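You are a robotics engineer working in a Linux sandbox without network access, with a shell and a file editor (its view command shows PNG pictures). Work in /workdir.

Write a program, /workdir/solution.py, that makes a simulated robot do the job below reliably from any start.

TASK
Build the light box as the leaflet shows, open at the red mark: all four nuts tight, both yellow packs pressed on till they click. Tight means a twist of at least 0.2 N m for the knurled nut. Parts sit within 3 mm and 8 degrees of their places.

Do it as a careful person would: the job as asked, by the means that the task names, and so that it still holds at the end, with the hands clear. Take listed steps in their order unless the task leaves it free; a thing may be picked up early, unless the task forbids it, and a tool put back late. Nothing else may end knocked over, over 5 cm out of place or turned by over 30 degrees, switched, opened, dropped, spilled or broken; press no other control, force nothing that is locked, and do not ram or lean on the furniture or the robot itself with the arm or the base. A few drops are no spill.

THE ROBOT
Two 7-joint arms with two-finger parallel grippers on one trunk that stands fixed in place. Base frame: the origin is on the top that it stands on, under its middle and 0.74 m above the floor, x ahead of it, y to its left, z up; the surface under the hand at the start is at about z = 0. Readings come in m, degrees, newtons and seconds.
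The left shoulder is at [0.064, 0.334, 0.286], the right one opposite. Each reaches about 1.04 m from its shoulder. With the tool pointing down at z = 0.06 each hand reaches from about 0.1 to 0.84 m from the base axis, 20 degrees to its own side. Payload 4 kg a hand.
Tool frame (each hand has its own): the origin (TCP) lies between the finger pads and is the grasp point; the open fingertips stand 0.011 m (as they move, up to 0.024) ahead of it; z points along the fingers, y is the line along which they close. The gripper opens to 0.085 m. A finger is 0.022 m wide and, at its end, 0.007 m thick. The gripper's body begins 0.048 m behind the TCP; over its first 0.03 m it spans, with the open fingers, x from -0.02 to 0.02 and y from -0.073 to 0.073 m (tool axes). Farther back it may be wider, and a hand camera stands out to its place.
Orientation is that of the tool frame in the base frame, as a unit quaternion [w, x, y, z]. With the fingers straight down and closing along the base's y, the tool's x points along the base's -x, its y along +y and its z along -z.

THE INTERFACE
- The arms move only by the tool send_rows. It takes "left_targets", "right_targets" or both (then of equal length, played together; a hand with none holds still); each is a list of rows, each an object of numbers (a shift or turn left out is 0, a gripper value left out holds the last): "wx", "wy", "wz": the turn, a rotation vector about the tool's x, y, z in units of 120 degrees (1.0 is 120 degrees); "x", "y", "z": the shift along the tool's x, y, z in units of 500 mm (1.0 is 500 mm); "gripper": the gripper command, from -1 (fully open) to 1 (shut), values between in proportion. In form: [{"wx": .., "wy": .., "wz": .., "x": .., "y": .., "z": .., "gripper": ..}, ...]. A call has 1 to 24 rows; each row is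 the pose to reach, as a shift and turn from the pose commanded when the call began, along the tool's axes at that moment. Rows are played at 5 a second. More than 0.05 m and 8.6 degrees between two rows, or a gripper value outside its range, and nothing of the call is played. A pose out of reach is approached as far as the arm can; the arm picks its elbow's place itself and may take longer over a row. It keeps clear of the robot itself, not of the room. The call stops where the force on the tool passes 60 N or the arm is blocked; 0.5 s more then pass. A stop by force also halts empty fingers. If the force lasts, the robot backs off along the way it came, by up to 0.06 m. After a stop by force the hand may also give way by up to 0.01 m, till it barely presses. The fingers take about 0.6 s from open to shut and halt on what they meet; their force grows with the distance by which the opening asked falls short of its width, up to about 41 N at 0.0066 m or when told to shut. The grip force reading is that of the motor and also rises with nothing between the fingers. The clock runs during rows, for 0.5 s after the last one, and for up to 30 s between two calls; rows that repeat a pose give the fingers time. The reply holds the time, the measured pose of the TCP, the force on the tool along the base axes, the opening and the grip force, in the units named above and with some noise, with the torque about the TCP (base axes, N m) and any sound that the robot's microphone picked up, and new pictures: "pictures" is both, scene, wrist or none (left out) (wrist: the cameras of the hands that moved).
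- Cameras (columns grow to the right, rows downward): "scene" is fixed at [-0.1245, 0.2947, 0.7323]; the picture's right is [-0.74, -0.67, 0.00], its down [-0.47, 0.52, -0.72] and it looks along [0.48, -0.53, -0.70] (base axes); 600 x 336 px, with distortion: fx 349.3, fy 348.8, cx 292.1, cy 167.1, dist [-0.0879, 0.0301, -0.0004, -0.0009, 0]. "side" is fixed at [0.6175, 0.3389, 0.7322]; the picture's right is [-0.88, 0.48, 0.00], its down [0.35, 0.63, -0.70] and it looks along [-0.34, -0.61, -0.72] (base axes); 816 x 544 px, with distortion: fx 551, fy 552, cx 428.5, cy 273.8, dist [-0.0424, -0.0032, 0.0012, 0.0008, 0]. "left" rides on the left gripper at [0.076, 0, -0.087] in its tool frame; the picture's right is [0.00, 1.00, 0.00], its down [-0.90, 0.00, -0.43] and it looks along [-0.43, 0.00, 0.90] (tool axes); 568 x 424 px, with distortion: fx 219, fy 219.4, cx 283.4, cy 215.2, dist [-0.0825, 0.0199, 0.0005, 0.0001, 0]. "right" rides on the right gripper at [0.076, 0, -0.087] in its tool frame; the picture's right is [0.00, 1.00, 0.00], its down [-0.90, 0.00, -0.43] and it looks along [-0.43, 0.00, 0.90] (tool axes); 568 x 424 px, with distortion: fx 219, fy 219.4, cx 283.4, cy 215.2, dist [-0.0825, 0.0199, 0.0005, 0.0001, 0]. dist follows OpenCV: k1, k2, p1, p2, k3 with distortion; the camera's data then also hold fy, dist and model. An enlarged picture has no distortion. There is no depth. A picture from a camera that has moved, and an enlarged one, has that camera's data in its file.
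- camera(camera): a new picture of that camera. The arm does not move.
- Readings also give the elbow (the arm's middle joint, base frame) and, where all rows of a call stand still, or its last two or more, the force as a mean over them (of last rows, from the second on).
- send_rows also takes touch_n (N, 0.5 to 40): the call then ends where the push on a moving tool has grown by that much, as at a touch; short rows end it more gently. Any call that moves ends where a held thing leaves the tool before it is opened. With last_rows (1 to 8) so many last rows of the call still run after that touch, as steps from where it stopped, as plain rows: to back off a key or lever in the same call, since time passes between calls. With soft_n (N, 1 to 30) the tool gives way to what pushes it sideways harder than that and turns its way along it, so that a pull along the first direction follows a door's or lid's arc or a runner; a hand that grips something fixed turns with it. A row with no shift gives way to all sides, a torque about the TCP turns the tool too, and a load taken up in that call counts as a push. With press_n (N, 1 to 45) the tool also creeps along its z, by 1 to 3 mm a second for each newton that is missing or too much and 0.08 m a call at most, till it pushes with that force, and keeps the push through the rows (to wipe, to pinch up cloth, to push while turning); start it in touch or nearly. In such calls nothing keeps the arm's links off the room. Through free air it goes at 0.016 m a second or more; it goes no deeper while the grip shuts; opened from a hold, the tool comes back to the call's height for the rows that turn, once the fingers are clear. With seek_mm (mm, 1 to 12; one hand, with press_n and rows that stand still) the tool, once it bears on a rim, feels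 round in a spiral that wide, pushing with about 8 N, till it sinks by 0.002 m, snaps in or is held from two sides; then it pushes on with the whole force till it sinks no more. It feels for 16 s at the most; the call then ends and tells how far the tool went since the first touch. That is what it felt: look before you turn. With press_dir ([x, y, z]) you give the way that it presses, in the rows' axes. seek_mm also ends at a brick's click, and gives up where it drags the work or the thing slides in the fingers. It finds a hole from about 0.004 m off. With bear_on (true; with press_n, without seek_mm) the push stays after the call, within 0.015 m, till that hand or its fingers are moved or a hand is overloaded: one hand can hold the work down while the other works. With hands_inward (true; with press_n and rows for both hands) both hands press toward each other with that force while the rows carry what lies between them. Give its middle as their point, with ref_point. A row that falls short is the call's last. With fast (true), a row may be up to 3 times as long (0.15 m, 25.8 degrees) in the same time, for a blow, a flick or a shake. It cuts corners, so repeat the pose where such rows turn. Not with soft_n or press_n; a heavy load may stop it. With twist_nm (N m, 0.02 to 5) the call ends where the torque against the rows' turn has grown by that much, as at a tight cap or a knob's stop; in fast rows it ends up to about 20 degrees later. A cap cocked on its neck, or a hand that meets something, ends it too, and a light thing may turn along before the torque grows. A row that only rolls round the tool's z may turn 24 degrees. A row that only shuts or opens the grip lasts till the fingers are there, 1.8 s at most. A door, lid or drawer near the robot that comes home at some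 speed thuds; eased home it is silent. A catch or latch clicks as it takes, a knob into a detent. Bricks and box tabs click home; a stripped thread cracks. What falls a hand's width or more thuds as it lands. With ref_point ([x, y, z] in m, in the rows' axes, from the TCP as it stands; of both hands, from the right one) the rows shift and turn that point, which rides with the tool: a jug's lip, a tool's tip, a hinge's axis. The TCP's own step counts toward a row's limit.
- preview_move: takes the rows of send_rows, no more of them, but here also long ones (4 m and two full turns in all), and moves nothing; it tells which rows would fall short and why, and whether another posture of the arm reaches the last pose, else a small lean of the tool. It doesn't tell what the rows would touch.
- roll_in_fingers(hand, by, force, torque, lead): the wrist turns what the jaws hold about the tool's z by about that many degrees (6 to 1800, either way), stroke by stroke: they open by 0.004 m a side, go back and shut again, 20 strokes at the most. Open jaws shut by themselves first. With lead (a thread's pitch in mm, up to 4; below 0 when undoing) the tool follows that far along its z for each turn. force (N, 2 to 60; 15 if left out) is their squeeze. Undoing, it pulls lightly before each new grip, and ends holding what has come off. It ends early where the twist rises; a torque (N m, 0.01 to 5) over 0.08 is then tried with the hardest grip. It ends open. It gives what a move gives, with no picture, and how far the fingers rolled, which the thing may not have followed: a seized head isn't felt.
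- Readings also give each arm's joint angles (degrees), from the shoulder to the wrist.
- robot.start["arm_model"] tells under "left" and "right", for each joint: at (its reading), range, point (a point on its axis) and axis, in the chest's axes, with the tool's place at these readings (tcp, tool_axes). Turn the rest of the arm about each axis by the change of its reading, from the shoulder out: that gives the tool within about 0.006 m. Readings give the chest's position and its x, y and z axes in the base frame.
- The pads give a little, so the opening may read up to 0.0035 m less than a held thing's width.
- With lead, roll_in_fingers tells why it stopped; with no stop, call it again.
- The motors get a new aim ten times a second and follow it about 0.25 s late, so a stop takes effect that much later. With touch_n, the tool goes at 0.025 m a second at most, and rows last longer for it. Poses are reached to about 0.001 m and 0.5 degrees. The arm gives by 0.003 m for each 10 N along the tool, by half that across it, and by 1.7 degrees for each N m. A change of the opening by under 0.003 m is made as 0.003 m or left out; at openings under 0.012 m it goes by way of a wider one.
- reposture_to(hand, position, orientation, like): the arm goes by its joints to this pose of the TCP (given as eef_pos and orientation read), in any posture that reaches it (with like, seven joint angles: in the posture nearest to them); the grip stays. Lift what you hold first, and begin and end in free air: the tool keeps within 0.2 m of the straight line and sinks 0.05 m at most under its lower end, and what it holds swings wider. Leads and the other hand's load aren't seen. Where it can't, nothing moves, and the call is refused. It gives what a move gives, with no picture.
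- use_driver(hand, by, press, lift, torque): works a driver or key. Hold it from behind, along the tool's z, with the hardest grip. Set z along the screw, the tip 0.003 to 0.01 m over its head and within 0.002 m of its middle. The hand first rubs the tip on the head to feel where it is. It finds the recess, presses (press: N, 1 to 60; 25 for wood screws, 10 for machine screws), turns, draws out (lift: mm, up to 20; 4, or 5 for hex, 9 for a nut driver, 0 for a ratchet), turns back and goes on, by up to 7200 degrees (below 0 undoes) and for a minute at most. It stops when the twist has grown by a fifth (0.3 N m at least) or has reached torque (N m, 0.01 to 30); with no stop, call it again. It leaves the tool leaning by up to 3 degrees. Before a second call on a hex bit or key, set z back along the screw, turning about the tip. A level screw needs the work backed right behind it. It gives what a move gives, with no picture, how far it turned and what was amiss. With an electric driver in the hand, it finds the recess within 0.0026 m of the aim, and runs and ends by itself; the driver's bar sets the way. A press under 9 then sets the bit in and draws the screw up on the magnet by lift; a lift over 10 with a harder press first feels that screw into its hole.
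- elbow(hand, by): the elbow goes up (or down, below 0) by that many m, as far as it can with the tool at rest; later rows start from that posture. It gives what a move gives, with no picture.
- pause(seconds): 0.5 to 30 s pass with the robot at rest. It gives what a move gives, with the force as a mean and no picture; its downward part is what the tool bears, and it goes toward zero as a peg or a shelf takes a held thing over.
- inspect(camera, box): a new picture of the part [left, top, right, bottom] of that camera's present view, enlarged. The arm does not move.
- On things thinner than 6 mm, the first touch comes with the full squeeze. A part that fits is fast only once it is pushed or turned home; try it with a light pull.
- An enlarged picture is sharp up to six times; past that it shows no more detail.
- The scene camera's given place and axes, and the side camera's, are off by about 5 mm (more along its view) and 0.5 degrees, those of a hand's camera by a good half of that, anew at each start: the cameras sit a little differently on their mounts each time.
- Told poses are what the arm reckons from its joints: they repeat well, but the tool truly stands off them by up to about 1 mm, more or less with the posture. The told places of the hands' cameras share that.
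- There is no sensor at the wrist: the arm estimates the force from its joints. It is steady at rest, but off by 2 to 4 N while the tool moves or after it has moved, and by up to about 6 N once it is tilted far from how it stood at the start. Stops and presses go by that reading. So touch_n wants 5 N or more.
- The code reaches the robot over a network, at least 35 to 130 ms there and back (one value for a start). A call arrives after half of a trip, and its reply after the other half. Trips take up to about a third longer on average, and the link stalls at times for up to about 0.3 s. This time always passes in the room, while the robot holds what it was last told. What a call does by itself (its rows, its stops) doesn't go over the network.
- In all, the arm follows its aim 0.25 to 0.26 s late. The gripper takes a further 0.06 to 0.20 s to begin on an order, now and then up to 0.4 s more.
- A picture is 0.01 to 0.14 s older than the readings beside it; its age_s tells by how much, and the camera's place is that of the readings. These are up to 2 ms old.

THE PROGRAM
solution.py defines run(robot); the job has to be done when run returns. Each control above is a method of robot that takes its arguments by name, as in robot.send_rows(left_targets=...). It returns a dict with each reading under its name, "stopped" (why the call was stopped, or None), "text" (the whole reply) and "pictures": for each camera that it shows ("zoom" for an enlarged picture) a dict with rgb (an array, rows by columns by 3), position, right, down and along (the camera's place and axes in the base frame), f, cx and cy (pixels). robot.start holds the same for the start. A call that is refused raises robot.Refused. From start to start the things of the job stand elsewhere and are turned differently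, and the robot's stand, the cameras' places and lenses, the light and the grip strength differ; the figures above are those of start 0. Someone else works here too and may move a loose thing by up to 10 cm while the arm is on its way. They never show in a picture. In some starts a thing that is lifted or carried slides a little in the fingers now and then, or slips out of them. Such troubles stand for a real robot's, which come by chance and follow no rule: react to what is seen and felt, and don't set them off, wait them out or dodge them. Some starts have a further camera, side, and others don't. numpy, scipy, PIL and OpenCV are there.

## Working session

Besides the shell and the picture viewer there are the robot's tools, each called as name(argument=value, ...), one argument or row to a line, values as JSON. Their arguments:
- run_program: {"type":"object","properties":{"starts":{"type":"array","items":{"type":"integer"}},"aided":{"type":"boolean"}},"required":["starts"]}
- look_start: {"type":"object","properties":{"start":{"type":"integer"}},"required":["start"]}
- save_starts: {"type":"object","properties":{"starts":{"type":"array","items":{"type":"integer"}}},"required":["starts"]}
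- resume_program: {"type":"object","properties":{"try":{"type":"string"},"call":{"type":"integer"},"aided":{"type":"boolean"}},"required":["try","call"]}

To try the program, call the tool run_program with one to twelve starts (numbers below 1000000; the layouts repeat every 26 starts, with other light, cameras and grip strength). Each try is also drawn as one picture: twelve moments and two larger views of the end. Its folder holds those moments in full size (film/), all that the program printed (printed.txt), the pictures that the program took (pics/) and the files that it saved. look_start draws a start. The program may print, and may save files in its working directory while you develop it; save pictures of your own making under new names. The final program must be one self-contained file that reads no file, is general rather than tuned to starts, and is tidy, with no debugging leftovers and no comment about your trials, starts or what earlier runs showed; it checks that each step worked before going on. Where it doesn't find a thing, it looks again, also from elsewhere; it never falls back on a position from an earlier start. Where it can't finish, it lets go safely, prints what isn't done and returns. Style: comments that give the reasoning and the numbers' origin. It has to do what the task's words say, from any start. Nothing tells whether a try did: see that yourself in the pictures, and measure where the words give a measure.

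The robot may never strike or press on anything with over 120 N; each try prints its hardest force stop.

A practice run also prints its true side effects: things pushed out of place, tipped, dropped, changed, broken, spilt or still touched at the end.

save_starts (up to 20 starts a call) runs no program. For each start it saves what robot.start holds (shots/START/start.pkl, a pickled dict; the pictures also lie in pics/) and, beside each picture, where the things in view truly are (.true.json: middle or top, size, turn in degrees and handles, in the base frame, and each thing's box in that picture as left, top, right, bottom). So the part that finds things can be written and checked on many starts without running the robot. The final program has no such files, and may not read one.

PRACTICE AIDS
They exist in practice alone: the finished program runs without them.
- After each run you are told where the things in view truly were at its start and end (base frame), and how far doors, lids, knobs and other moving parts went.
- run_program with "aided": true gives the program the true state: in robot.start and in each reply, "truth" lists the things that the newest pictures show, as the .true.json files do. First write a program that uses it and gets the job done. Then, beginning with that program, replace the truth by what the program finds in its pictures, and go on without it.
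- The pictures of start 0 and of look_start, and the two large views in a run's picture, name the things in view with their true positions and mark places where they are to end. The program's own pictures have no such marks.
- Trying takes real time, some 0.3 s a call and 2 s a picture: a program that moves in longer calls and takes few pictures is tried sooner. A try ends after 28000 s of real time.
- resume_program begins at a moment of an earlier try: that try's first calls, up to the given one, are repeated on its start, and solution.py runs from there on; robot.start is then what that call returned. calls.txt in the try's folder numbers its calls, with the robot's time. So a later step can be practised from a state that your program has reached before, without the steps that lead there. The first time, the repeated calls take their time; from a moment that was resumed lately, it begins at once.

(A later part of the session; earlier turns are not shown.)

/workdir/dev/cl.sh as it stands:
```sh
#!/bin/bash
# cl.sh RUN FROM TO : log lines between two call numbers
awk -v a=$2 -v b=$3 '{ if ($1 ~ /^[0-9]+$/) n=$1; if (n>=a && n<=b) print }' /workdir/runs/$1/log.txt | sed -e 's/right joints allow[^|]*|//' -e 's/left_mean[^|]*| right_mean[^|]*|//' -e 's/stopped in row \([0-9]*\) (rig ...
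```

run_program(
  starts=[12,13,15,16,17,18,19,20,21,22,23,25],
  aided=true,
)

```text
start 12: the program ran to its end; ended at 3169 s after 1005 calls; force stops 0; side effects: none; picture: runs/037_start12/film.png
truly, at the start (base frame, m): light box base middle [0.408, -0.311, 0.078], turned -90.0 degrees; grooved post middle [0.471, -0.523, 0.065], turned -89.0 degrees; grooved post middle [0.472, -0.593, 0.065], turned -89.0 degrees; grooved post middle [0.407, -0.524, 0.065], turned -89.0 degrees; grooved post middle [0.408, -0.594, 0.065], turned -89.0 degrees; diffuser panel middle [0.405, -0.086, 0.059], turned -79.0 degrees; diffuser panel middle [0.444, -0.079, 0.059], turned -79.0 degrees; backdrop panel middle [0.484, -0.071, 0.059], turned -79.0 degrees; sample puck middle [0.3, -0.683, 0.012], turned -41.0 degrees; top rail middle [0.213, -0.117, 0.016], turned -59.0 degrees; light bar middle [0.232, -0.311, 0.02], turned -89.0 degrees; top rail middle [0.261, -0.087, 0.016], turned -59.0 degrees; light bar middle [0.225, -0.463, 0.008], turned 1.0 degrees; knurled nut middle [0.237, -0.519, 0.008], turned -43.0 degrees; knurled nut middle [0.112, -0.52, 0.008], turned -49.0 degrees; knurled nut middle [0.306, -0.507, 0.008], turned -79.0 degrees
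truly, at the end (base frame, m): light box base middle [0.408, -0.312, 0.078], turned -90.0 degrees; grooved post middle [0.343, -0.221, 0.069], turned -91.0 degrees; grooved post middle [0.342, -0.402, 0.069], turned 180.0 degrees; grooved post middle [0.472, -0.402, 0.069], turned -91.0 degrees; grooved post middle [0.473, -0.222, 0.069], turned 0.0 degrees; diffuser panel middle [0.409, -0.222, 0.068], turned 179.0 degrees; diffuser panel middle [0.407, -0.401, 0.068], turned 180.0 degrees; backdrop panel middle [0.474, -0.312, 0.068], turned -90.0 degrees; sample puck middle [0.408, -0.311, 0.02], turned -23.0 degrees; top rail middle [0.407, -0.402, 0.128], turned 180.0 degrees; light bar middle [0.344, -0.312, 0.14], turned -90.0 degrees; top rail middle [0.409, -0.222, 0.128], turned 179.0 degrees; light bar middle [0.473, -0.313, 0.14], turned 89.0 degrees; knurled nut middle [0.343, -0.221, 0.152], turned 65.0 degrees; knurled nut middle [0.473, -0.222, 0.152], turned 89.0 degrees; knurled nut middle [0.472, -0.402, 0.152], turned -169.0 degrees
left 1 calls 1003 t 3168.9 events 65

start 13: the program ran to its end; ended at 2803 s after 848 calls; force stops 0; side effects: none; picture: runs/037_start13/film.png
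truly, at the start (base frame, m): light box base middle [0.42, -0.22, 0.078], turned -77.0 degrees; grooved post middle [0.483, -0.427, 0.065], turned -100.0 degrees; grooved post middle [0.47, -0.496, 0.065], turned -100.0 degrees; grooved post middle [0.42, -0.415, 0.065], turned -100.0 degrees; grooved post middle [0.407, -0.484, 0.065], turned -100.0 degrees; diffuser panel middle [0.416, 0.037, 0.059], turned -87.0 degrees; diffuser panel middle [0.456, 0.04, 0.059], turned -87.0 degrees; backdrop panel middle [0.495, 0.042, 0.059], turned -87.0 degrees; sample puck middle [0.137, -0.193, 0.012], turned 98.0 degrees; top rail middle [0.155, -0.049, 0.016], turned -67.0 degrees; light bar middle [0.23, -0.23, 0.02], turned -90.0 degrees; top rail middle [0.207, -0.027, 0.016], turned -67.0 degrees; light bar middle [0.162, -0.387, 0.008], turned -85.0 degrees; knurled nut middle [0.23, -0.427, 0.008], turned -79.0 degrees; knurled nut middle [0.225, -0.544, 0.008], turned 121.0 degrees; knurled nut middle [0.285, -0.384, 0.008], turned -39.0 degrees
truly, at the end (base frame, m): light box base middle [0.42, -0.221, 0.078], turned -77.0 degrees; grooved post middle [0.463, -0.118, 0.069], turned 13.0 degrees; grooved post middle [0.336, -0.148, 0.069], turned -77.0 degrees; grooved post middle [0.377, -0.323, 0.069], turned -77.0 degrees; grooved post middle [0.504, -0.294, 0.069], turned -77.0 degrees; diffuser panel middle [0.4, -0.133, 0.068], turned -167.0 degrees; diffuser panel middle [0.442, -0.309, 0.068], turned -167.0 degrees; backdrop panel middle [0.484, -0.207, 0.068], turned -77.0 degrees; sample puck middle [0.42, -0.221, 0.02], turned 141.0 degrees; top rail middle [0.401, -0.133, 0.128], turned -167.0 degrees; light bar middle [0.483, -0.206,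 0.14], turned -77.0 degrees; top rail middle [0.442, -0.309, 0.128], turned -166.0 degrees; light bar middle [0.357, -0.235, 0.14], turned -77.0 degrees; knurled nut middle [0.463, -0.118, 0.152], turned 30.0 degrees; knurled nut middle [0.336, -0.148, 0.152], turned -116.0 degrees; knurled nut middle [0.504, -0.294, 0.152], turned -158.0 degrees
left 0 calls 846 t 2802.3 events 26

start 15: the program ran to its end; ended at 2493 s after 891 calls; force stops 0; side effects: none; picture: runs/037_start15/film.png
truly, at the start (base frame, m): light box base middle [0.411, -0.05, 0.078], turned -95.0 degrees; grooved post middle [0.471, -0.205, 0.065], turned -80.0 degrees; grooved post middle [0.484, -0.274, 0.065], turned -80.0 degrees; grooved post middle [0.408, -0.217, 0.065], turned -80.0 degrees; grooved post middle [0.421, -0.286, 0.065], turned -80.0 degrees; diffuser panel middle [0.393, 0.245, 0.059], turned -79.0 degrees; diffuser panel middle [0.432, 0.252, 0.059], turned -79.0 degrees; backdrop panel middle [0.471, 0.26, 0.059], turned -79.0 degrees; sample puck middle [0.15, -0.122, 0.012], turned -171.0 degrees; top rail middle [0.188, 0.192, 0.016], turned -105.0 degrees; light bar middle [0.218, -0.068, 0.02], turned -89.0 degrees; top rail middle [0.242, 0.177, 0.016], turned -105.0 degrees; light bar middle [0.272, -0.068, 0.02], turned -89.0 degrees; knurled nut middle [0.077, -0.105, 0.008], turned 71.0 degrees; knurled nut middle [0.076, -0.224, 0.008], turned 47.0 degrees; knurled nut middle [0.263, -0.222, 0.008], turned 85.0 degrees
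truly, at the end (base frame, m): light box base middle [0.411, -0.049, 0.078], turned -95.0 degrees; grooved post middle [0.484, 0.035, 0.069], turned 85.0 degrees; grooved post middle [0.468, -0.144, 0.069], turned -95.0 degrees; grooved post middle [0.338, -0.133, 0.069], turned -92.0 degrees; grooved post middle [0.354, 0.047, 0.069], turned -4.0 degrees; diffuser panel middle [0.404, -0.139, 0.068], turned 175.0 degrees; diffuser panel middle [0.419, 0.041, 0.068], turned 175.0 degrees; backdrop panel middle [0.477, -0.055, 0.068], turned -95.0 degrees; sample puck middle [0.411, -0.049, 0.02], turned -2.0 degrees; top rail middle [0.419, 0.041, 0.128], turned 175.0 degrees; light bar middle [0.476, -0.055, 0.14], turned -96.0 degrees; top rail middle [0.403, -0.139, 0.128], turned 175.0 degrees; light bar middle [0.345, -0.043, 0.14], turned -95.0 degrees; knurled nut middle [0.484, 0.035, 0.152], turned -32.0 degrees; knurled nut middle [0.467, -0.145, 0.152], turned 44.0 degrees; knurled nut middle [0.338, -0.133, 0.152], turned 147.0 degrees
left 0 calls 889 t 2493.2 events 39

start 16: the program ran to its end; ended at 2987 s after 1045 calls; force stops 0; side effects: none; picture: runs/037_start16/film.png
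truly, at the start (base frame, m): light box base middle [0.403, -0.009, 0.078], turned -92.0 degrees; grooved post middle [0.485, -0.25, 0.065], turned -93.0 degrees; grooved post middle [0.481, -0.319, 0.065], turned -93.0 degrees; grooved post middle [0.422, -0.246, 0.065], turned -93.0 degrees; grooved post middle [0.417, -0.316, 0.065], turned -93.0 degrees; diffuser panel middle [0.398, 0.258, 0.059], turned -96.0 degrees; diffuser panel middle [0.437, 0.254, 0.059], turned -96.0 degrees; backdrop panel middle [0.477, 0.25, 0.059], turned -96.0 degrees; sample puck middle [0.555, -0.352, 0.012], turned 65.0 degrees; top rail middle [0.271, 0.199, 0.016], turned -95.0 degrees; light bar middle [0.195, 0.008, 0.02], turned -101.0 degrees; top rail middle [0.327, 0.194, 0.016], turned -95.0 degrees; light bar middle [0.248, -0.002, 0.02], turned -101.0 degrees; knurled nut middle [0.228, -0.269, 0.008], turned -160.0 degrees; knurled nut middle [0.05, -0.177, 0.008], turned 64.0 degrees; knurled nut middle [0.301, -0.197, 0.008], turned -113.0 degrees
truly, at the end (base frame, m): light box base middle [0.403, -0.009, 0.078], turned -92.0 degrees; grooved post middle [0.335, -0.096, 0.069], turned -92.0 degrees; grooved post middle [0.341, 0.084, 0.069], turned -1.0 degrees; grooved post middle [0.471, 0.079, 0.069], turned -1.0 degrees; grooved post middle [0.465, -0.101, 0.069], turned -94.0 degrees; diffuser panel middle [0.4, -0.098, 0.068], turned 178.0 degrees; diffuser panel middle [0.407, 0.082, 0.068], turned 178.0 degrees; backdrop panel middle [0.469, -0.011, 0.068], turned -92.0 degrees; sample puck middle [0.403, -0.008, 0.02], turned 77.0 degrees; top rail middle [0.4, -0.098, 0.128], turned 178.0 degrees; light bar middle [0.468, -0.011, 0.14], turned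 -92.0 degrees; top rail middle [0.406, 0.081, 0.128], turned 178.0 degrees; light bar middle [0.339, -0.006, 0.14], turned -92.0 degrees; knurled nut middle [0.465, -0.101, 0.152], turned -113.0 degrees; knurled nut middle [0.471, 0.079, 0.152], turned 91.0 degrees; knurled nut middle [0.335, -0.096, 0.152], turned 160.0 degrees
left 0 calls 1043 t 2986.3 events 33

start 17: the program ran to its end; ended at 2135 s after 673 calls; force stops 0; side effects: none; picture: runs/037_start17/film.png
truly, at the start (base frame, m): light box base middle [0.44, -0.058, 0.078], turned -90.0 degrees; grooved post middle [0.487, -0.213, 0.065], turned -92.0 degrees; grooved post middle [0.485, -0.283, 0.065], turned -92.0 degrees; grooved post middle [0.423, -0.211, 0.065], turned -92.0 degrees; grooved post middle [0.421, -0.281, 0.065], turned -92.0 degrees; diffuser panel middle [0.388, 0.195, 0.059], turned -74.0 degrees; diffuser panel middle [0.427, 0.206, 0.059], turned -74.0 degrees; backdrop panel middle [0.465, 0.217, 0.059], turned -74.0 degrees; sample puck middle [0.491, -0.355, 0.012], turned 163.0 degrees; top rail middle [0.236, 0.186, 0.016], turned -111.0 degrees; light bar middle [0.216, -0.046, 0.02], turned -89.0 degrees; top rail middle [0.288, 0.166, 0.016], turned -111.0 degrees; light bar middle [0.161, -0.008, 0.008], turned -93.0 degrees; knurled nut middle [0.282, -0.161, 0.008], turned -91.0 degrees; knurled nut middle [0.192, -0.223, 0.008], turned -78.0 degrees; knurled nut middle [0.371, -0.278, 0.008], turned 7.0 degrees
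truly, at the end (base frame, m): light box base middle [0.441, -0.058, 0.078], turned -90.0 degrees; grooved post middle [0.505, 0.032, 0.069], turned -89.0 degrees; grooved post middle [0.375, 0.031, 0.069], turned -1.0 degrees; grooved post middle [0.507, -0.148, 0.069], turned 0.0 degrees; grooved post middle [0.376, -0.149, 0.069], turned -90.0 degrees; diffuser panel middle [0.442, -0.149, 0.068], turned -179.0 degrees; diffuser panel middle [0.44, 0.031, 0.068], turned -179.0 degrees; backdrop panel middle [0.506, -0.058, 0.068], turned 90.0 degrees; sample puck middle [0.441, -0.058, 0.02], turned -137.0 degrees; top rail middle [0.442, -0.148, 0.128], turned -179.0 degrees; light bar middle [0.506, -0.058, 0.14], turned -89.0 degrees; top rail middle [0.44, 0.032, 0.128], turned -180.0 degrees; light bar middle [0.375, -0.059, 0.14], turned -89.0 degrees; knurled nut middle [0.376, -0.149, 0.152], turned -97.0 degrees; knurled nut middle [0.506, -0.148, 0.152], turned -58.0 degrees; knurled nut middle [0.375, 0.031, 0.152], turned 57.0 degrees
left 0 calls 671 t 2134.3 events 16

start 18: the program ran to its end; ended at 2480 s after 828 calls; force stops 0; side effects: none; picture: runs/037_start18/film.png
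truly, at the start (base frame, m): light box base middle [0.419, -0.02, 0.078], turned -99.0 degrees; grooved post middle [0.503, -0.195, 0.065], turned -89.0 degrees; grooved post middle [0.504, -0.265, 0.065], turned -89.0 degrees; grooved post middle [0.439, -0.196, 0.065], turned -89.0 degrees; grooved post middle [0.44, -0.266, 0.065], turned -89.0 degrees; diffuser panel middle [0.365, 0.23, 0.059], turned -89.0 degrees; diffuser panel middle [0.405, 0.231, 0.059], turned -89.0 degrees; backdrop panel middle [0.445, 0.232, 0.059], turned -89.0 degrees; sample puck middle [0.424, -0.355, 0.012], turned -35.0 degrees; top rail middle [0.159, 0.202, 0.016], turned -110.0 degrees; light bar middle [0.186, -0.017, 0.02], turned -103.0 degrees; top rail middle [0.211, 0.183, 0.016], turned -110.0 degrees; light bar middle [0.238, -0.03, 0.02], turned -103.0 degrees; knurled nut middle [0.135, -0.174, 0.008], turned -123.0 degrees; knurled nut middle [0.242, -0.185, 0.008], turned -53.0 degrees; knurled nut middle [0.341, -0.273, 0.008], turned -73.0 degrees
truly, at the end (base frame, m): light box base middle [0.419, -0.02, 0.078], turned -100.0 degrees; grooved post middle [0.468, -0.12, 0.069], turned -99.0 degrees; grooved post middle [0.37, 0.08, 0.069], turned 80.0 degrees; grooved post middle [0.498, 0.058, 0.069], turned -100.0 degrees; grooved post middle [0.34, -0.098, 0.069], turned -100.0 degrees; diffuser panel middle [0.404, -0.109, 0.068], turned 171.0 degrees; diffuser panel middle [0.434, 0.069, 0.068], turned 170.0 degrees; backdrop panel middle [0.483, -0.031, 0.068], turned -100.0 degrees; sample puck middle [0.419, -0.02, 0.02], turned 32.0 degrees; top rail middle [0.433, 0.069, 0.128], turned 170.0 degrees; light bar middle [0.355, -0.008, 0.14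], turned -99.0 degrees; top rail middle [0.404, -0.109, 0.128], turned 171.0 degrees; light bar middle [0.483, -0.03, 0.14], turned -100.0 degrees; knurled nut middle [0.498, 0.058, 0.152], turned -123.0 degrees; knurled nut middle [0.34, -0.098, 0.152], turned 2.0 degrees; knurled nut middle [0.37, 0.079, 0.152], turned -31.0 degrees
left 0 calls 826 t 2479.8 events 23

start 19: the program ran to its end; ended at 2570 s after 790 calls; force stops 0; side effects: none; picture: runs/037_start19/film.png
truly, at the start (base frame, m): light box base middle [0.422, -0.038, 0.078], turned -97.0 degrees; grooved post middle [0.48, -0.252, 0.065], turned -79.0 degrees; grooved post middle [0.494, -0.321, 0.065], turned -79.0 degrees; grooved post middle [0.418, -0.265, 0.065], turned -79.0 degrees; grooved post middle [0.431, -0.333, 0.065], turned -79.0 degrees; diffuser panel middle [0.408, 0.188, 0.059], turned -90.0 degrees; diffuser panel middle [0.448, 0.188, 0.059], turned -90.0 degrees; backdrop panel middle [0.488, 0.188, 0.059], turned -90.0 degrees; sample puck middle [0.141, -0.098, 0.012], turned 149.0 degrees; top rail middle [0.244, 0.197, 0.016], turned -65.0 degrees; light bar middle [0.22, -0.01, 0.02], turned -81.0 degrees; top rail middle [0.295, 0.221, 0.016], turned -65.0 degrees; light bar middle [0.273, -0.001, 0.02], turned -81.0 degrees; knurled nut middle [0.203, -0.205, 0.008], turned 165.0 degrees; knurled nut middle [0.133, -0.254, 0.008], turned 45.0 degrees; knurled nut middle [0.259, -0.203, 0.008], turned -163.0 degrees
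truly, at the end (base frame, m): light box base middle [0.423, -0.038, 0.078], turned -97.0 degrees; grooved post middle [0.369, 0.06, 0.069], turned -7.0 degrees; grooved post middle [0.476, -0.135, 0.069], turned 173.0 degrees; grooved post middle [0.348, -0.119, 0.069], turned -97.0 degrees; grooved post middle [0.499, 0.044, 0.069], turned -7.0 degrees; diffuser panel middle [0.434, 0.053, 0.068], turned 173.0 degrees; diffuser panel middle [0.412, -0.127, 0.068], turned 173.0 degrees; backdrop panel middle [0.488, -0.046, 0.068], turned -97.0 degrees; sample puck middle [0.422, -0.038, 0.02], turned 158.0 degrees; top rail middle [0.412, -0.127, 0.128], turned 173.0 degrees; light bar middle [0.488, -0.045, 0.14], turned -97.0 degrees; top rail middle [0.434, 0.052, 0.128], turned 173.0 degrees; light bar middle [0.358, -0.03, 0.14], turned -97.0 degrees; knurled nut middle [0.476, -0.135, 0.152], turned 165.0 degrees; knurled nut middle [0.498, 0.044, 0.152], turned -115.0 degrees; knurled nut middle [0.347, -0.119, 0.152], turned -105.0 degrees
left 0 calls 788 t 2569.6 events 25

start 20: the program ran to its end; ended at 2329 s after 764 calls; force stops 0; side effects: none; picture: runs/037_start20/film.png
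truly, at the start (base frame, m): light box base middle [0.403, -0.178, 0.078], turned -89.0 degrees; grooved post middle [0.488, -0.363, 0.065], turned -102.0 degrees; grooved post middle [0.473, -0.431, 0.065], turned -102.0 degrees; grooved post middle [0.425, -0.349, 0.065], turned -102.0 degrees; grooved post middle [0.41, -0.418, 0.065], turned -102.0 degrees; diffuser panel middle [0.371, 0.079, 0.059], turned -83.0 degrees; diffuser panel middle [0.411, 0.084, 0.059], turned -83.0 degrees; backdrop panel middle [0.451, 0.089, 0.059], turned -83.0 degrees; sample puck middle [0.475, -0.52, 0.012], turned 71.0 degrees; top rail middle [0.24, 0.087, 0.016], turned -80.0 degrees; light bar middle [0.23, -0.18, 0.02], turned -90.0 degrees; top rail middle [0.295, 0.096, 0.016], turned -80.0 degrees; light bar middle [0.171, 0.0, 0.008], turned -89.0 degrees; knurled nut middle [0.144, -0.202, 0.008], turned 176.0 degrees; knurled nut middle [0.139, -0.396, 0.008], turned 59.0 degrees; knurled nut middle [0.277, -0.322, 0.008], turned -5.0 degrees
truly, at the end (base frame, m): light box base middle [0.403, -0.178, 0.078], turned -89.0 degrees; grooved post middle [0.467, -0.087, 0.069], turned -89.0 degrees; grooved post middle [0.469, -0.267, 0.069], turned -90.0 degrees; grooved post middle [0.339, -0.269, 0.069], turned -179.0 degrees; grooved post middle [0.337, -0.089, 0.069], turned -180.0 degrees; diffuser panel middle [0.403, -0.088, 0.068], turned -179.0 degrees; diffuser panel middle [0.405, -0.267, 0.068], turned -179.0 degrees; backdrop panel middle [0.469, -0.177, 0.068], turned -89.0 degrees; sample puck middle [0.404, -0.178, 0.02], turned 57.0 degrees; top rail middle [0.404, -0.268, 0.128], turned -179.0 degrees; light bar middle [0.468, -0.177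, 0.14], turned -90.0 degrees; top rail middle [0.401, -0.089, 0.128], turned -179.0 degrees; light bar middle [0.339, -0.179, 0.14], turned -89.0 degrees; knurled nut middle [0.337, -0.089, 0.152], turned -177.0 degrees; knurled nut middle [0.469, -0.267, 0.152], turned 154.0 degrees; knurled nut middle [0.339, -0.269, 0.152], turned 135.0 degrees
left 0 calls 762 t 2329.0 events 19

start 21: the program ran to its end; ended at 1843 s after 792 calls; force stops 0; side effects: none; picture: runs/037_start21/film.png
truly, at the start (base frame, m): light box base middle [0.433, -0.184, 0.078], turned -87.0 degrees; grooved post middle [0.484, -0.353, 0.065], turned -96.0 degrees; grooved post middle [0.476, -0.422, 0.065], turned -96.0 degrees; grooved post middle [0.42, -0.345, 0.065], turned -96.0 degrees; grooved post middle [0.413, -0.415, 0.065], turned -96.0 degrees; diffuser panel middle [0.409, 0.056, 0.059], turned -79.0 degrees; diffuser panel middle [0.449, 0.063, 0.059], turned -79.0 degrees; backdrop panel middle [0.488, 0.071, 0.059], turned -79.0 degrees; sample puck middle [0.112, -0.235, 0.012], turned 80.0 degrees; top rail middle [0.261, 0.037, 0.016], turned -100.0 degrees; light bar middle [0.221, -0.16, 0.02], turned -90.0 degrees; top rail middle [0.316, 0.027, 0.016], turned -100.0 degrees; light bar middle [0.174, 0.078, 0.008], turned 87.0 degrees; knurled nut middle [0.225, -0.394, 0.008], turned -49.0 degrees; knurled nut middle [0.213, -0.313, 0.008], turned 171.0 degrees; knurled nut middle [0.286, -0.363, 0.008], turned -74.0 degrees
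truly, at the end (base frame, m): light box base middle [0.432, -0.185, 0.078], turned -87.0 degrees; grooved post middle [0.492, -0.091, 0.069], turned 93.0 degrees; grooved post middle [0.502, -0.271, 0.069], turned -87.0 degrees; grooved post middle [0.362, -0.099, 0.069], turned -87.0 degrees; grooved post middle [0.373, -0.278, 0.069], turned -88.0 degrees; diffuser panel middle [0.427, -0.094, 0.068], turned -176.0 degrees; diffuser panel middle [0.437, -0.275, 0.068], turned -177.0 degrees; backdrop panel middle [0.496, -0.181, 0.068], turned 93.0 degrees; sample puck middle [0.432, -0.184, 0.02], turned 113.0 degrees; top rail middle [0.376, -0.124, 0.018], turned -177.0 degrees; light bar middle [0.221, -0.16, 0.02], turned -90.0 degrees; top rail middle [0.437, -0.275, 0.128], turned -177.0 degrees; light bar middle [0.174, 0.078, 0.008], turned 87.0 degrees; knurled nut middle [0.225, -0.394, 0.008], turned -49.0 degrees; knurled nut middle [0.213, -0.313, 0.008], turned 171.0 degrees; knurled nut middle [0.286, -0.363, 0.008], turned -74.0 degrees
left 9 calls 790 t 1842.9 events 24

start 22: the program ran to its end; ended at 721 s after 306 calls; force stops 0; side effects: box post0 is still touched; picture: runs/037_start22/film.png
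truly, at the start (base frame, m): light box base middle [0.433, -0.025, 0.078], turned -92.0 degrees; grooved post middle [0.467, -0.178, 0.065], turned -82.0 degrees; grooved post middle [0.476, -0.247, 0.065], turned -82.0 degrees; grooved post middle [0.403, -0.187, 0.065], turned -82.0 degrees; grooved post middle [0.413, -0.256, 0.065], turned -82.0 degrees; diffuser panel middle [0.411, 0.224, 0.059], turned -97.0 degrees; diffuser panel middle [0.451, 0.219, 0.059], turned -97.0 degrees; backdrop panel middle [0.491, 0.214, 0.059], turned -97.0 degrees; sample puck middle [0.34, -0.357, 0.012], turned -90.0 degrees; top rail middle [0.271, 0.212, 0.016], turned -100.0 degrees; light bar middle [0.22, -0.007, 0.02], turned -80.0 degrees; top rail middle [0.326, 0.202, 0.016], turned -100.0 degrees; light bar middle [0.273, 0.002, 0.02], turned -80.0 degrees; knurled nut middle [0.112, -0.203, 0.008], turned -49.0 degrees; knurled nut middle [0.145, -0.285, 0.008], turned -73.0 degrees; knurled nut middle [0.26, -0.189, 0.008], turned 34.0 degrees
truly, at the end (base frame, m): light box base middle [0.433, -0.025, 0.078], turned -92.0 degrees; grooved post middle [0.308, -0.169, 0.288], turned -180.0 degrees; grooved post middle [0.371, 0.067, 0.069], turned -92.0 degrees; grooved post middle [0.404, -0.187, 0.065], turned -82.0 degrees; grooved post middle [0.365, -0.113, 0.069], turned -92.0 degrees; diffuser panel middle [0.411, 0.224, 0.059], turned -97.0 degrees; diffuser panel middle [0.451, 0.219, 0.059], turned -97.0 degrees; backdrop panel middle [0.491, 0.214, 0.059], turned -97.0 degrees; sample puck middle [0.433, -0.025, 0.02], turned -91.0 degrees; top rail middle [0.271, 0.212, 0.016], turned -100.0 degrees; light bar middle [0.22, -0.007, 0.02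], turned -80.0 degrees; top rail middle [0.326, 0.202, 0.016], turned -100.0 degrees; light bar middle [0.273, 0.002, 0.02], turned -80.0 degrees; knurled nut middle [0.112, -0.203, 0.008], turned -49.0 degrees; knurled nut middle [0.145, -0.285, 0.008], turned -73.0 degrees; knurled nut middle [0.26, -0.189, 0.008], turned 34.0 degrees
left 15 calls 304 t 721.1 events 20

start 23: the program ran to its end; ended at 1035 s after 532 calls; force stops 0; side effects: none; picture: runs/037_start23/film.png
truly, at the start (base frame, m): light box base middle [0.415, -0.015, 0.078], turned -85.0 degrees; grooved post middle [0.492, -0.198, 0.065], turned -109.0 degrees; grooved post middle [0.469, -0.264, 0.065], turned -109.0 degrees; grooved post middle [0.432, -0.177, 0.065], turned -109.0 degrees; grooved post middle [0.409, -0.243, 0.065], turned -109.0 degrees; diffuser panel middle [0.379, 0.234, 0.059], turned -97.0 degrees; diffuser panel middle [0.418, 0.229, 0.059], turned -97.0 degrees; backdrop panel middle [0.458, 0.224, 0.059], turned -97.0 degrees; sample puck middle [0.432, -0.348, 0.012], turned -62.0 degrees; top rail middle [0.235, 0.208, 0.016], turned -84.0 degrees; light bar middle [0.185, 0.007, 0.02], turned -101.0 degrees; top rail middle [0.291, 0.215, 0.016], turned -84.0 degrees; light bar middle [0.238, -0.003, 0.02], turned -101.0 degrees; knurled nut middle [0.096, -0.081, 0.008], turned 95.0 degrees; knurled nut middle [0.128, -0.243, 0.008], turned 45.0 degrees; knurled nut middle [0.283, -0.165, 0.008], turned -36.0 degrees
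truly, at the end (base frame, m): light box base middle [0.415, -0.015, 0.078], turned -85.0 degrees; grooved post middle [0.472, 0.08, 0.069], turned -175.0 degrees; grooved post middle [0.342, 0.069, 0.069], turned 6.0 degrees; grooved post middle [0.487, -0.099, 0.069], turned -85.0 degrees; grooved post middle [0.357, -0.11, 0.069], turned -85.0 degrees; diffuser panel middle [0.423, -0.105, 0.068], turned -175.0 degrees; diffuser panel middle [0.407, 0.075, 0.068], turned -175.0 degrees; backdrop panel middle [0.48, -0.009, 0.068], turned -85.0 degrees; sample puck middle [0.414, -0.015, 0.02], turned -43.0 degrees; top rail middle [0.422, -0.105, 0.128], turned -175.0 degrees; light bar middle [0.167, 0.008, 0.018], turned -84.0 degrees; top rail middle [0.407, 0.074, 0.128], turned -175.0 degrees; light bar middle [0.479, -0.009, 0.14], turned -85.0 degrees; knurled nut middle [0.096, -0.081, 0.008], turned 95.0 degrees; knurled nut middle [0.128, -0.243, 0.008], turned 45.0 degrees; knurled nut middle [0.283, -0.165, 0.008], turned -36.0 degrees
left 7 calls 530 t 1035.2 events 27

start 25: the program ran to its end; ended at 2447 s after 840 calls; force stops 0; side effects: none; picture: runs/037_start25/film.png
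truly, at the start (base frame, m): light box base middle [0.412, -0.296, 0.078], turned -89.0 degrees; grooved post middle [0.469, -0.497, 0.065], turned -85.0 degrees; grooved post middle [0.474, -0.567, 0.065], turned -85.0 degrees; grooved post middle [0.405, -0.502, 0.065], turned -85.0 degrees; grooved post middle [0.411, -0.572, 0.065], turned -85.0 degrees; diffuser panel middle [0.402, -0.036, 0.059], turned -107.0 degrees; diffuser panel middle [0.44, -0.047, 0.059], turned -107.0 degrees; backdrop panel middle [0.478, -0.058, 0.059], turned -107.0 degrees; sample puck middle [0.617, -0.558, 0.012], turned -149.0 degrees; top rail middle [0.245, -0.061, 0.016], turned -95.0 degrees; light bar middle [0.183, -0.25, 0.02], turned -87.0 degrees; top rail middle [0.301, -0.066, 0.016], turned -95.0 degrees; light bar middle [0.169, -0.003, 0.008], turned 101.0 degrees; knurled nut middle [0.29, -0.35, 0.008], turned 83.0 degrees; knurled nut middle [0.264, -0.511, 0.008], turned 56.0 degrees; knurled nut middle [0.263, -0.417, 0.008], turned 129.0 degrees
truly, at the end (base frame, m): light box base middle [0.412, -0.296, 0.078], turned -89.0 degrees; grooved post middle [0.345, -0.207, 0.069], turned 1.0 degrees; grooved post middle [0.349, -0.388, 0.069], turned 91.0 degrees; grooved post middle [0.475, -0.205, 0.069], turned -89.0 degrees; grooved post middle [0.479, -0.385, 0.069], turned 1.0 degrees; diffuser panel middle [0.41, -0.206, 0.068], turned -179.0 degrees; diffuser panel middle [0.414, -0.386, 0.068], turned -178.0 degrees; backdrop panel middle [0.478, -0.295, 0.068], turned -89.0 degrees; sample puck middle [0.411, -0.296, 0.02], turned -87.0 degrees; top rail middle [0.414, -0.386, 0.128], turned -178.0 degrees; light bar middle [0.477, -0.295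, 0.14], turned -89.0 degrees; top rail middle [0.41, -0.206, 0.128], turned -179.0 degrees; light bar middle [0.347, -0.298, 0.14], turned 91.0 degrees; knurled nut middle [0.475, -0.204, 0.152], turned -107.0 degrees; knurled nut middle [0.345, -0.207, 0.152], turned 171.0 degrees; knurled nut middle [0.349, -0.387, 0.152], turned 58.0 degrees
left 0 calls 838 t 2446.5 events 23
```

```bash
cd /workdir; cat dev/ev.sh; for s in 12 21 22 23; do echo "== $s"; grep -v "odd .*tilt 1[78][0-9]" runs/037_start$s/ev.txt | cut -c1-110 | tail -n 22 | awk '!s[substr($0,index($0," ")+1)]++'; done
```

```text
#!/bin/bash
# ev.sh RUN starts... : events without odd lines and poor exams
r=$1; shift
for s in "$@"; do echo "== $s"; grep -v "^   odd" runs/${r}_start$s/ev.txt | awk '!($1=="exam" && $5<0.5 && $0 !~ /TRUE-EST \([-0-9. ]{11,14}\)/)' | sed -e 's/TRUE-EST/T/' -e 's/   exam/  x/' | cut -c1-100 | head -${N:-22}; done
== 12
   exam 175 pack/1 q 0.32 (495.0 122.0 182.3) tilt 10 
   exam 179 pack q 0.15 (500.2 -373.3 152.2) tilt 8 
   exam 183 pack/1 q 0.49 (425.7 153.9 42.1) tilt 4 
   exam 187 pack/1 q 0.59 (425.9 153.3 43.5) tilt 1 
761 pack: the jaws didn't close on the pack
   exam 193 pack/1 q 0.39 (489.2 125.5 187.7) tilt 17 
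787 pack: the pack isn't where it was
   exam 198 pack/1 q 0.54 (424.9 153.1 40.5) tilt 1 
   exam 202 pack q 0.64 (486.9 -392.8 145.0) tilt 2 TRUE-EST (-14.9 -9.2 7.0) tilt 0
   exam 208 pack/1 q 0.52 (535.5 -476.1 25.3) tilt 37 
876 pack: no pack is in sight that the hand can get at
1003 not done: pack
== 21
   exam 34 post/1 q 0.89 (509.3 -430.5 12.0) tilt 0 TRUE-EST (-0.3 0.5 0.0) tilt 90
   exam 42 post q 0.68 (231.4 139.8 55.3) tilt 1 TRUE-EST (-1.4 0.2 -0.3) tilt 0
411 backdrop: the backdrop doesn't go into its place
   odd backdrop panel tilt 9 [0.496, 0.063, 0.069]
   exam 102 backdrop q 0.90 (496.0 62.3 69.4) tilt 9 TRUE-EST (-0.0 0.7 -0.4) tilt 9
571 rail: INJECTED swing (418.8 -169.4 195.3)
   exam 139 rail q 0.50 (376.4 -124.6 18.4) tilt 7 TRUE-EST (-0.4 0.6 -0.4) tilt 0
615 rail: the hand can't get at the rail
662 rail: the hand met something above the rail
   exam 151 rail q 0.45 (376.4 -124.6 18.6) tilt 6 TRUE-EST (-0.4 0.6 -0.6) tilt 0
   exam 156 rail q 0.48 (376.1 -124.9 18.3) tilt 5 TRUE-EST (-0.1 0.9 -0.3) tilt 0
709 rail: no rail is in sight that the hand can get at
   exam 160 rail q 0.51 (375.9 -124.8 18.6) tilt 7 TRUE-EST (0.1 0.8 -0.6) tilt 0
   exam 165 rail q 0.46 (375.9 -124.9 18.5) tilt 6 TRUE-EST (0.1 0.9 -0.5) tilt 0
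790 not done: rail, light bar, light bar, nut, nut, nut, nut, pack, pack
== 22
64 post: INJECTED rise (478.5 -249.8 96.2)
   odd grooved post tilt 96 [0.538, -0.253, 0.018]
   exam 13 post/1 q 0.86 (538.2 -253.4 17.9) tilt 6 TRUE-EST (-0.2 0.4 0.1) tilt 96
   exam 21 post q 0.94 (150.2 -9.6 55.1) tilt 0 TRUE-EST (-0.2 0.6 -0.1) tilt 180
190 post: INJECTED rise (458.2 -178.7 127.3)
   odd grooved post tilt 90 [0.432, -0.125, 0.026]
   exam 41 post/1 q 0.87 (432.1 -125.8 26.2) tilt 0 TRUE-EST (-0.1 0.8 -0.2) tilt 90
245 post: something is in the way of setting the post down
   odd grooved post tilt 90 [0.16, -0.061, 0.012]
285 post: the hand was stopped on its way up
297 post: the arm was stopped on its way
304 not done: post, post, backdrop, diffuser, diffuser, rail, rail, light bar, light bar, nut, nut, nut, nut, 
== 23
   odd light bar tilt 11 [0.167, 0.008, 0.018]
   exam 86 light bar q 0.77 (165.6 8.4 14.2) tilt 8 TRUE-EST (1.4 -0.4 3.8) tilt 11
396 light bar: the hand can't get at the light bar
530 not done: light bar, nut, nut, nut, nut, pack, pack
```

```bash
cd /workdir && grep -n "pack" runs/037_start12/ev.txt | head -5 | cut -c1-120; grep "^HUNT" runs/037_start12/log.txt | tail -9 | cut -c1-260; dev/cl.sh 037_start22 215 304 170 | grep -v "^[0-9]* repo 0  t [0-9.]* p [-0-9. ]* F \[[-0-9., ]*\] w [0-9.]* 0\.[0-9]  $" | head -60
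```

```text
17:710 pack: the part slipped out of the jaws
20:   exam 175 pack/1 q 0.32 (495.0 122.0 182.3) tilt 10 
21:   exam 179 pack q 0.15 (500.2 -373.3 152.2) tilt 8 
22:   exam 183 pack/1 q 0.49 (425.7 153.9 42.1) tilt 4 
23:   exam 187 pack/1 q 0.59 (425.9 153.3 43.5) tilt 1 
HUNT puck q 0.92 (418.6 -476.6 12.7) tilt 4; puck/1 q 0.76 (545.3 217.0 43.0) tilt 11; puck/1 q 0.74 (544.2 264.7 50.2) tilt 11; puck/1 q 0.74 (553.2 -176.6 33.9) tilt 14; puck/1 q 0.69 (622.9 -325.3 43.8) tilt 9;
HUNT post/1 q 0.86 (563.5 -593.4 14.0) tilt 2; post/1 q 0.64 (236.1 -358.0 21.9) tilt 10; post q 0.61 (-10.2 -491.9 63.8) tilt 26; post/1 q 0.58 (549.1 -210.0 27.2) tilt 9; post q 0.54 (387.9 94.2 68.2) tilt 9;
HUNT post q 0.94 (418.3 -604.1 73.3) tilt 16; post/1 q 0.70 (233.2 -264.6 19.1) tilt 7; post/1 q 0.65 (549.9 -214.8 29.8) tilt 10; post q 0.58 (625.4 -403.6 68.1) tilt 24; post q 0.56 (357.2 149.1 78.0) tilt 5;
HUNT light bar q 0.94 (230.2 -469.1 7.1) tilt 1; light bar/3 q 0.87 (532.4 196.2 127.4) tilt 7; light bar/3 q 0.79 (549.1 -234.1 14.8) tilt 4; light bar/1 q 0.76 (12.4 310.3 129.7) tilt 15; light bar/3 q 0.64 (549.5 -437.4 7.4) tilt 7;
HUNT pack/1 q 0.88 (427.3 152.7 44.5) tilt 2; pack/1 q 0.79 (271.8 436.4 40.6) tilt 21; pack/1 q 0.78 (540.9 -471.0 26.0) tilt 20; pack/1 q 0.72 (462.5 77.4 165.3) tilt 5; pack q 0.63 (399.3 190.8 10.5) tilt 32;
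HUNT pack/1 q 0.87 (426.5 151.9 45.2) tilt 5; pack q 0.82 (444.8 78.2 158.9) tilt 16; pack q 0.69 (406.0 187.8 12.9) tilt 24; pack/1 q 0.68 (532.0 -481.1 33.8) tilt 13; pack q 0.61 (532.7 -418.4 139.3) tilt 29;
HUNT pack/1 q 0.87 (427.7 151.8 45.3) tilt 3; pack/1 q 0.78 (544.4 -469.0 25.5) tilt 14; pack q 0.74 (401.4 192.1 14.9) tilt 18; pack/1 q 0.69 (380.2 70.6 167.2) tilt 4; pack q 0.68 (451.3 75.3 152.7) tilt 26;
HUNT pack/1 q 0.92 (426.0 155.7 40.1) tilt 2; pack/1 q 0.73 (532.3 -478.2 28.0) tilt 17; pack q 0.72 (449.1 98.1 165.2) tilt 20; pack/1 q 0.61 (545.7 -466.4 24.9) tilt 14; pack/1 q 0.56 (267.4 441.1 23.1) tilt 21;
215 send 1  t 498.8 p 413.8 -78.2 221.5 F [0.4, -2.2, 0.6] w 32.4 0.2  
216 send 7 touch_n=12 t 504.6 p 413.7 -78.7 94.8 F [-1.0, -0.2, 1.7] w 32.4 0.0  
  FIT 46 measure pic 217 q 0.95 n 100 (0.0 -0.1 0.0 -0.0 -0.0 -0.0)
218 send 3 touch_n=8 t 506.5 p 413.5 -78.5 69.8 F [0.2, -1.0, 0.7] w 32.4 0.0  
219 send 7 touch_n=8 t 508.4 p 413.4 -78.9 43.4 F [-0.8, -0.8, 0.6] w 32.4 0.2  
220 send 1 grip 1.00 t 509.4 p 413.4 -78.9 43.6 F [-0.8, -0.8, 1.2] w 23.9 51.0  
221 send 4  t 510.8 p 413.2 -78.8 73.0 F [-0.3, -0.4, -1.7] w 23.9 50.9  
222 send 11  t 513.7 p 413.5 -78.4 224.8 F [0.6, -1.5, -1.9] w 23.9 50.7  
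223 repo 0  t 516.0 p 383.0 -212.8 264.3 F [-0.3, 1.4, 0.2] w 23.9 51.0  
224 repo 0  t 527.1 p 197.0 138.1 224.3 F [0.6, 1.2, -0.3] w 23.9 50.5  
225 send 9 touch_n=12 t 534.3 p 196.9 137.7 60.9 F [-0.1, 2.1, 1.4] w 23.9 50.6  
226 send 19 touch_n=6 t 538.6 p 196.7 137.4 29.6 F [0.7, 0.9, 2.9] w 23.9 51.4 TOUCH 19 
227 send 1 grip 0.25 t 539.6 p 196.8 137.4 29.6 F [0.8, 1.1, 2.2] w 32.4 0.2  
228 send 4  t 541.1 p 196.8 137.5 59.6 F [-0.1, 2.0, 0.3] w 32.4 0.0  
229 send 11  t 543.8 p 196.6 138.1 221.5 F [0.4, 2.5, -0.1] w 32.4 0.1  
RELAY post/1 post/1 30 True
  PLAN post/1 (170.0 180.0 12.0) cost 6.8
TAKE post/1 [170.0 180.0 0.0 -57.2°] lean 36 at (34.4 0.0 28.3) turn 0 0
230 send 1 grip 0.25 t 546.8 p 196.7 138.2 221.5 F [0.3, 2.5, 0.1] w 32.4 0.0  
  FIT 47 measure pic 232 q 0.98 n 198 (0.1 -0.5 0.0 0.0 0.0 0.2)
233 send 1  t 556.6 p 188.4 150.3 221.1 F [0.0, 4.0, 0.7] w 32.4 0.0  
234 send 8 touch_n=12 t 563.0 p 188.0 150.2 80.1 F [-0.5, 3.1, 2.8] w 32.4 0.1  
  FIT 48 measure pic 235 q 0.95 n 198 (0.0 -0.0 0.0 0.0 0.0 -0.1)
236 send 3 touch_n=8 t 564.7 p 188.2 150.1 55.2 F [0.9, 3.4, 0.8] w 32.4 0.1  
237 send 7 touch_n=8 t 566.6 p 188.7 150.3 28.3 F [0.4, 2.7, 1.4] w 32.4 0.0  
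238 send 1 grip 1.00 t 567.6 p 188.6 150.5 28.3 F [-0.1, 2.5, 1.4] w 23.9 50.8  
239 send 4  t 569.1 p 188.2 150.0 58.8 F [0.2, 3.3, -2.7] w 23.9 51.1  
240 send 12  t 572.2 p 187.5 150.2 224.1 F [-0.3, 2.7, -0.5] w 23.9 51.0  
241 reposture_to REFUSED it found no way there; nothing moved
242 repo 0  t 578.3 p 181.0 68.8 248.5 F [-0.5, 3.9, -0.5] w 23.9 51.4  
243 repo 0  t 584.4 p 158.4 15.5 284.9 F [-1.2, 4.1, -1.1] w 23.9 50.4  
244 send 9 touch_n=12 t 587.5 p 158.5 16.1 284.5 F [-1.0, 3.3, -0.1] w 23.9 51.0 stopped in row 1 (right hand): the arm was blocked (upper arm on something outside); the 
245 send 24 touch_n=6 t 591.2 p 156.8 15.7 255.1 F [-0.9, 5.5, 0.1] w 23.9 50.6 stopped in row 16 (right hand): the arm was blocked (upper arm on something outside); the 
PRINT post: something is in the way of setting the post down
246 send 3  t 592.1 p 155.4 15.9 260.0 F [0.0, 5.1, -0.2] w 23.9 50.9 stopped in row 2 (right hand): the arm was blocked (upper arm on something outside); the c the right
247 send 2  t 593.7 p 155.3 15.4 285.5 F [-1.0, 3.7, -1.0] w 23.9 50.9  the right upper arm leant on something, up to 15 N
248 repo 0  t 597.8 p 382.3 -212.8 270.8 F [-0.9, 1.9, -0.8] w 23.9 51.1  
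249 repo 0  t 604.1 p 145.5 -28.8 223.8 F [0.6, -0.7, -1.6] w 23.9 50.1  
250 send 9 touch_n=12 t 611.2 p 145.9 -29.0 60.3 F [-1.3, -1.8, 0.6] w 23.9 50.3  
251 send 19 touch_n=6 t 615.7 p 145.3 -28.6 28.4 F [-0.4, -2.1, 3.6] w 23.9 51.0 TOUCH 19 
252 send 1 grip 0.25 t 616.7 p 145.3 -28.7 28.4 F [-0.3, -0.4, 1.6] w 32.4 0.0  
253 send 3  t 617.8 p 145.0 -28.7 58.5 F [-1.0, -1.1, -1.0] w 32.4 0.0  
254 send 11  t 620.7 p 145.8 -31.0 220.8 F [-0.2, -0.3, -0.8] w 32.4 0.1  
ODD {'name': 'grooved post', 'centre': [0.16, -0.061, 0.012], 'size': [0.024, 0.024, 0.11], 'yaw': 33.0, 'tilt': 90, 'foot_top_z': [0.0, 0.024]}
ODD {'name': 'grooved post', 'centre': [0.371, 0.067, 0.069], 'size': [0.024, 0.024, 0.11], 'yaw': -92.0, 'tilt': 180, 'foot_top_z': [0.014, 0.124]}
SURVEY base [433.4 -24.9 0.0 -91.9°] wall -0.444 mount (-0.5 -1.2 1.7 0.2 -0.1 -0.1) post[403.9 -186.5 10.0 7.9°] backdrop[493.9 213.3 5.0 83.2°] diffuser[454.3 218.3 5.0
CHECKPOINT 268 STEP 3 post
  PLAN post/1 (160.0 -60.0 12.0) cost 11.1
TAKE post/1 [160.0 -60.0 0.0 -65.3°] lean 42 at (35.6 0.0 27.6) turn 0 15
269 send 1 grip -0.08 t 646.2 p 327.4 -269.7 349.5 F [0.9, 2.1, 0.8] w 46.4 0.1  
  FIT 49 measure pic 271 q 0.97 n 265 (0.9 0.2 0.0 0.0 0.0 0.1)
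272 send 1  t 650.1 p 177.9 -91.5 219.8 F [-1.3, 2.1, 0.8] w 46.4 0.1  
273 send 8 touch_n=12 t 656.4 p 177.1 -91.2 78.7 F [-2.0, 2.0, 1.7] w 46.4 0.1  
  FIT 50 measure pic 274 q 0.99 n 265 (0.2 -0.1 0.0 0.0 0.0 -0.0)
275 send 3 touch_n=8 t 658.1 p 177.2 -91.5 54.1 F [-1.1, 3.0, 2.5] w 46.4 0.0  
276 send 7 touch_n=8 t 660.0 p 177.3 -91.6 27.4 F [-1.0, 3.5, 1.9] w 46.4 0.1  
277 send 1 grip 1.00 t 661.7 p 178.1 -92.0 27.7 F [-1.2, 3.4, 3.4] w 23.9 50.9  
278 send 4  t 663.1 p 177.2 -91.5 57.5 F [-0.4, 2.8, -1.0] w 23.9 51.1  
279 send 12  t 666.0 p 177.0 -91.7 222.9 F [0.6, 3.2, -0.6] w 23.9 50.9  
280 repo 0  t 672.3 p 420.0 -338.4 285.6 F [-1.7, -2.2, -2.3] w 23.9 51.0  
```

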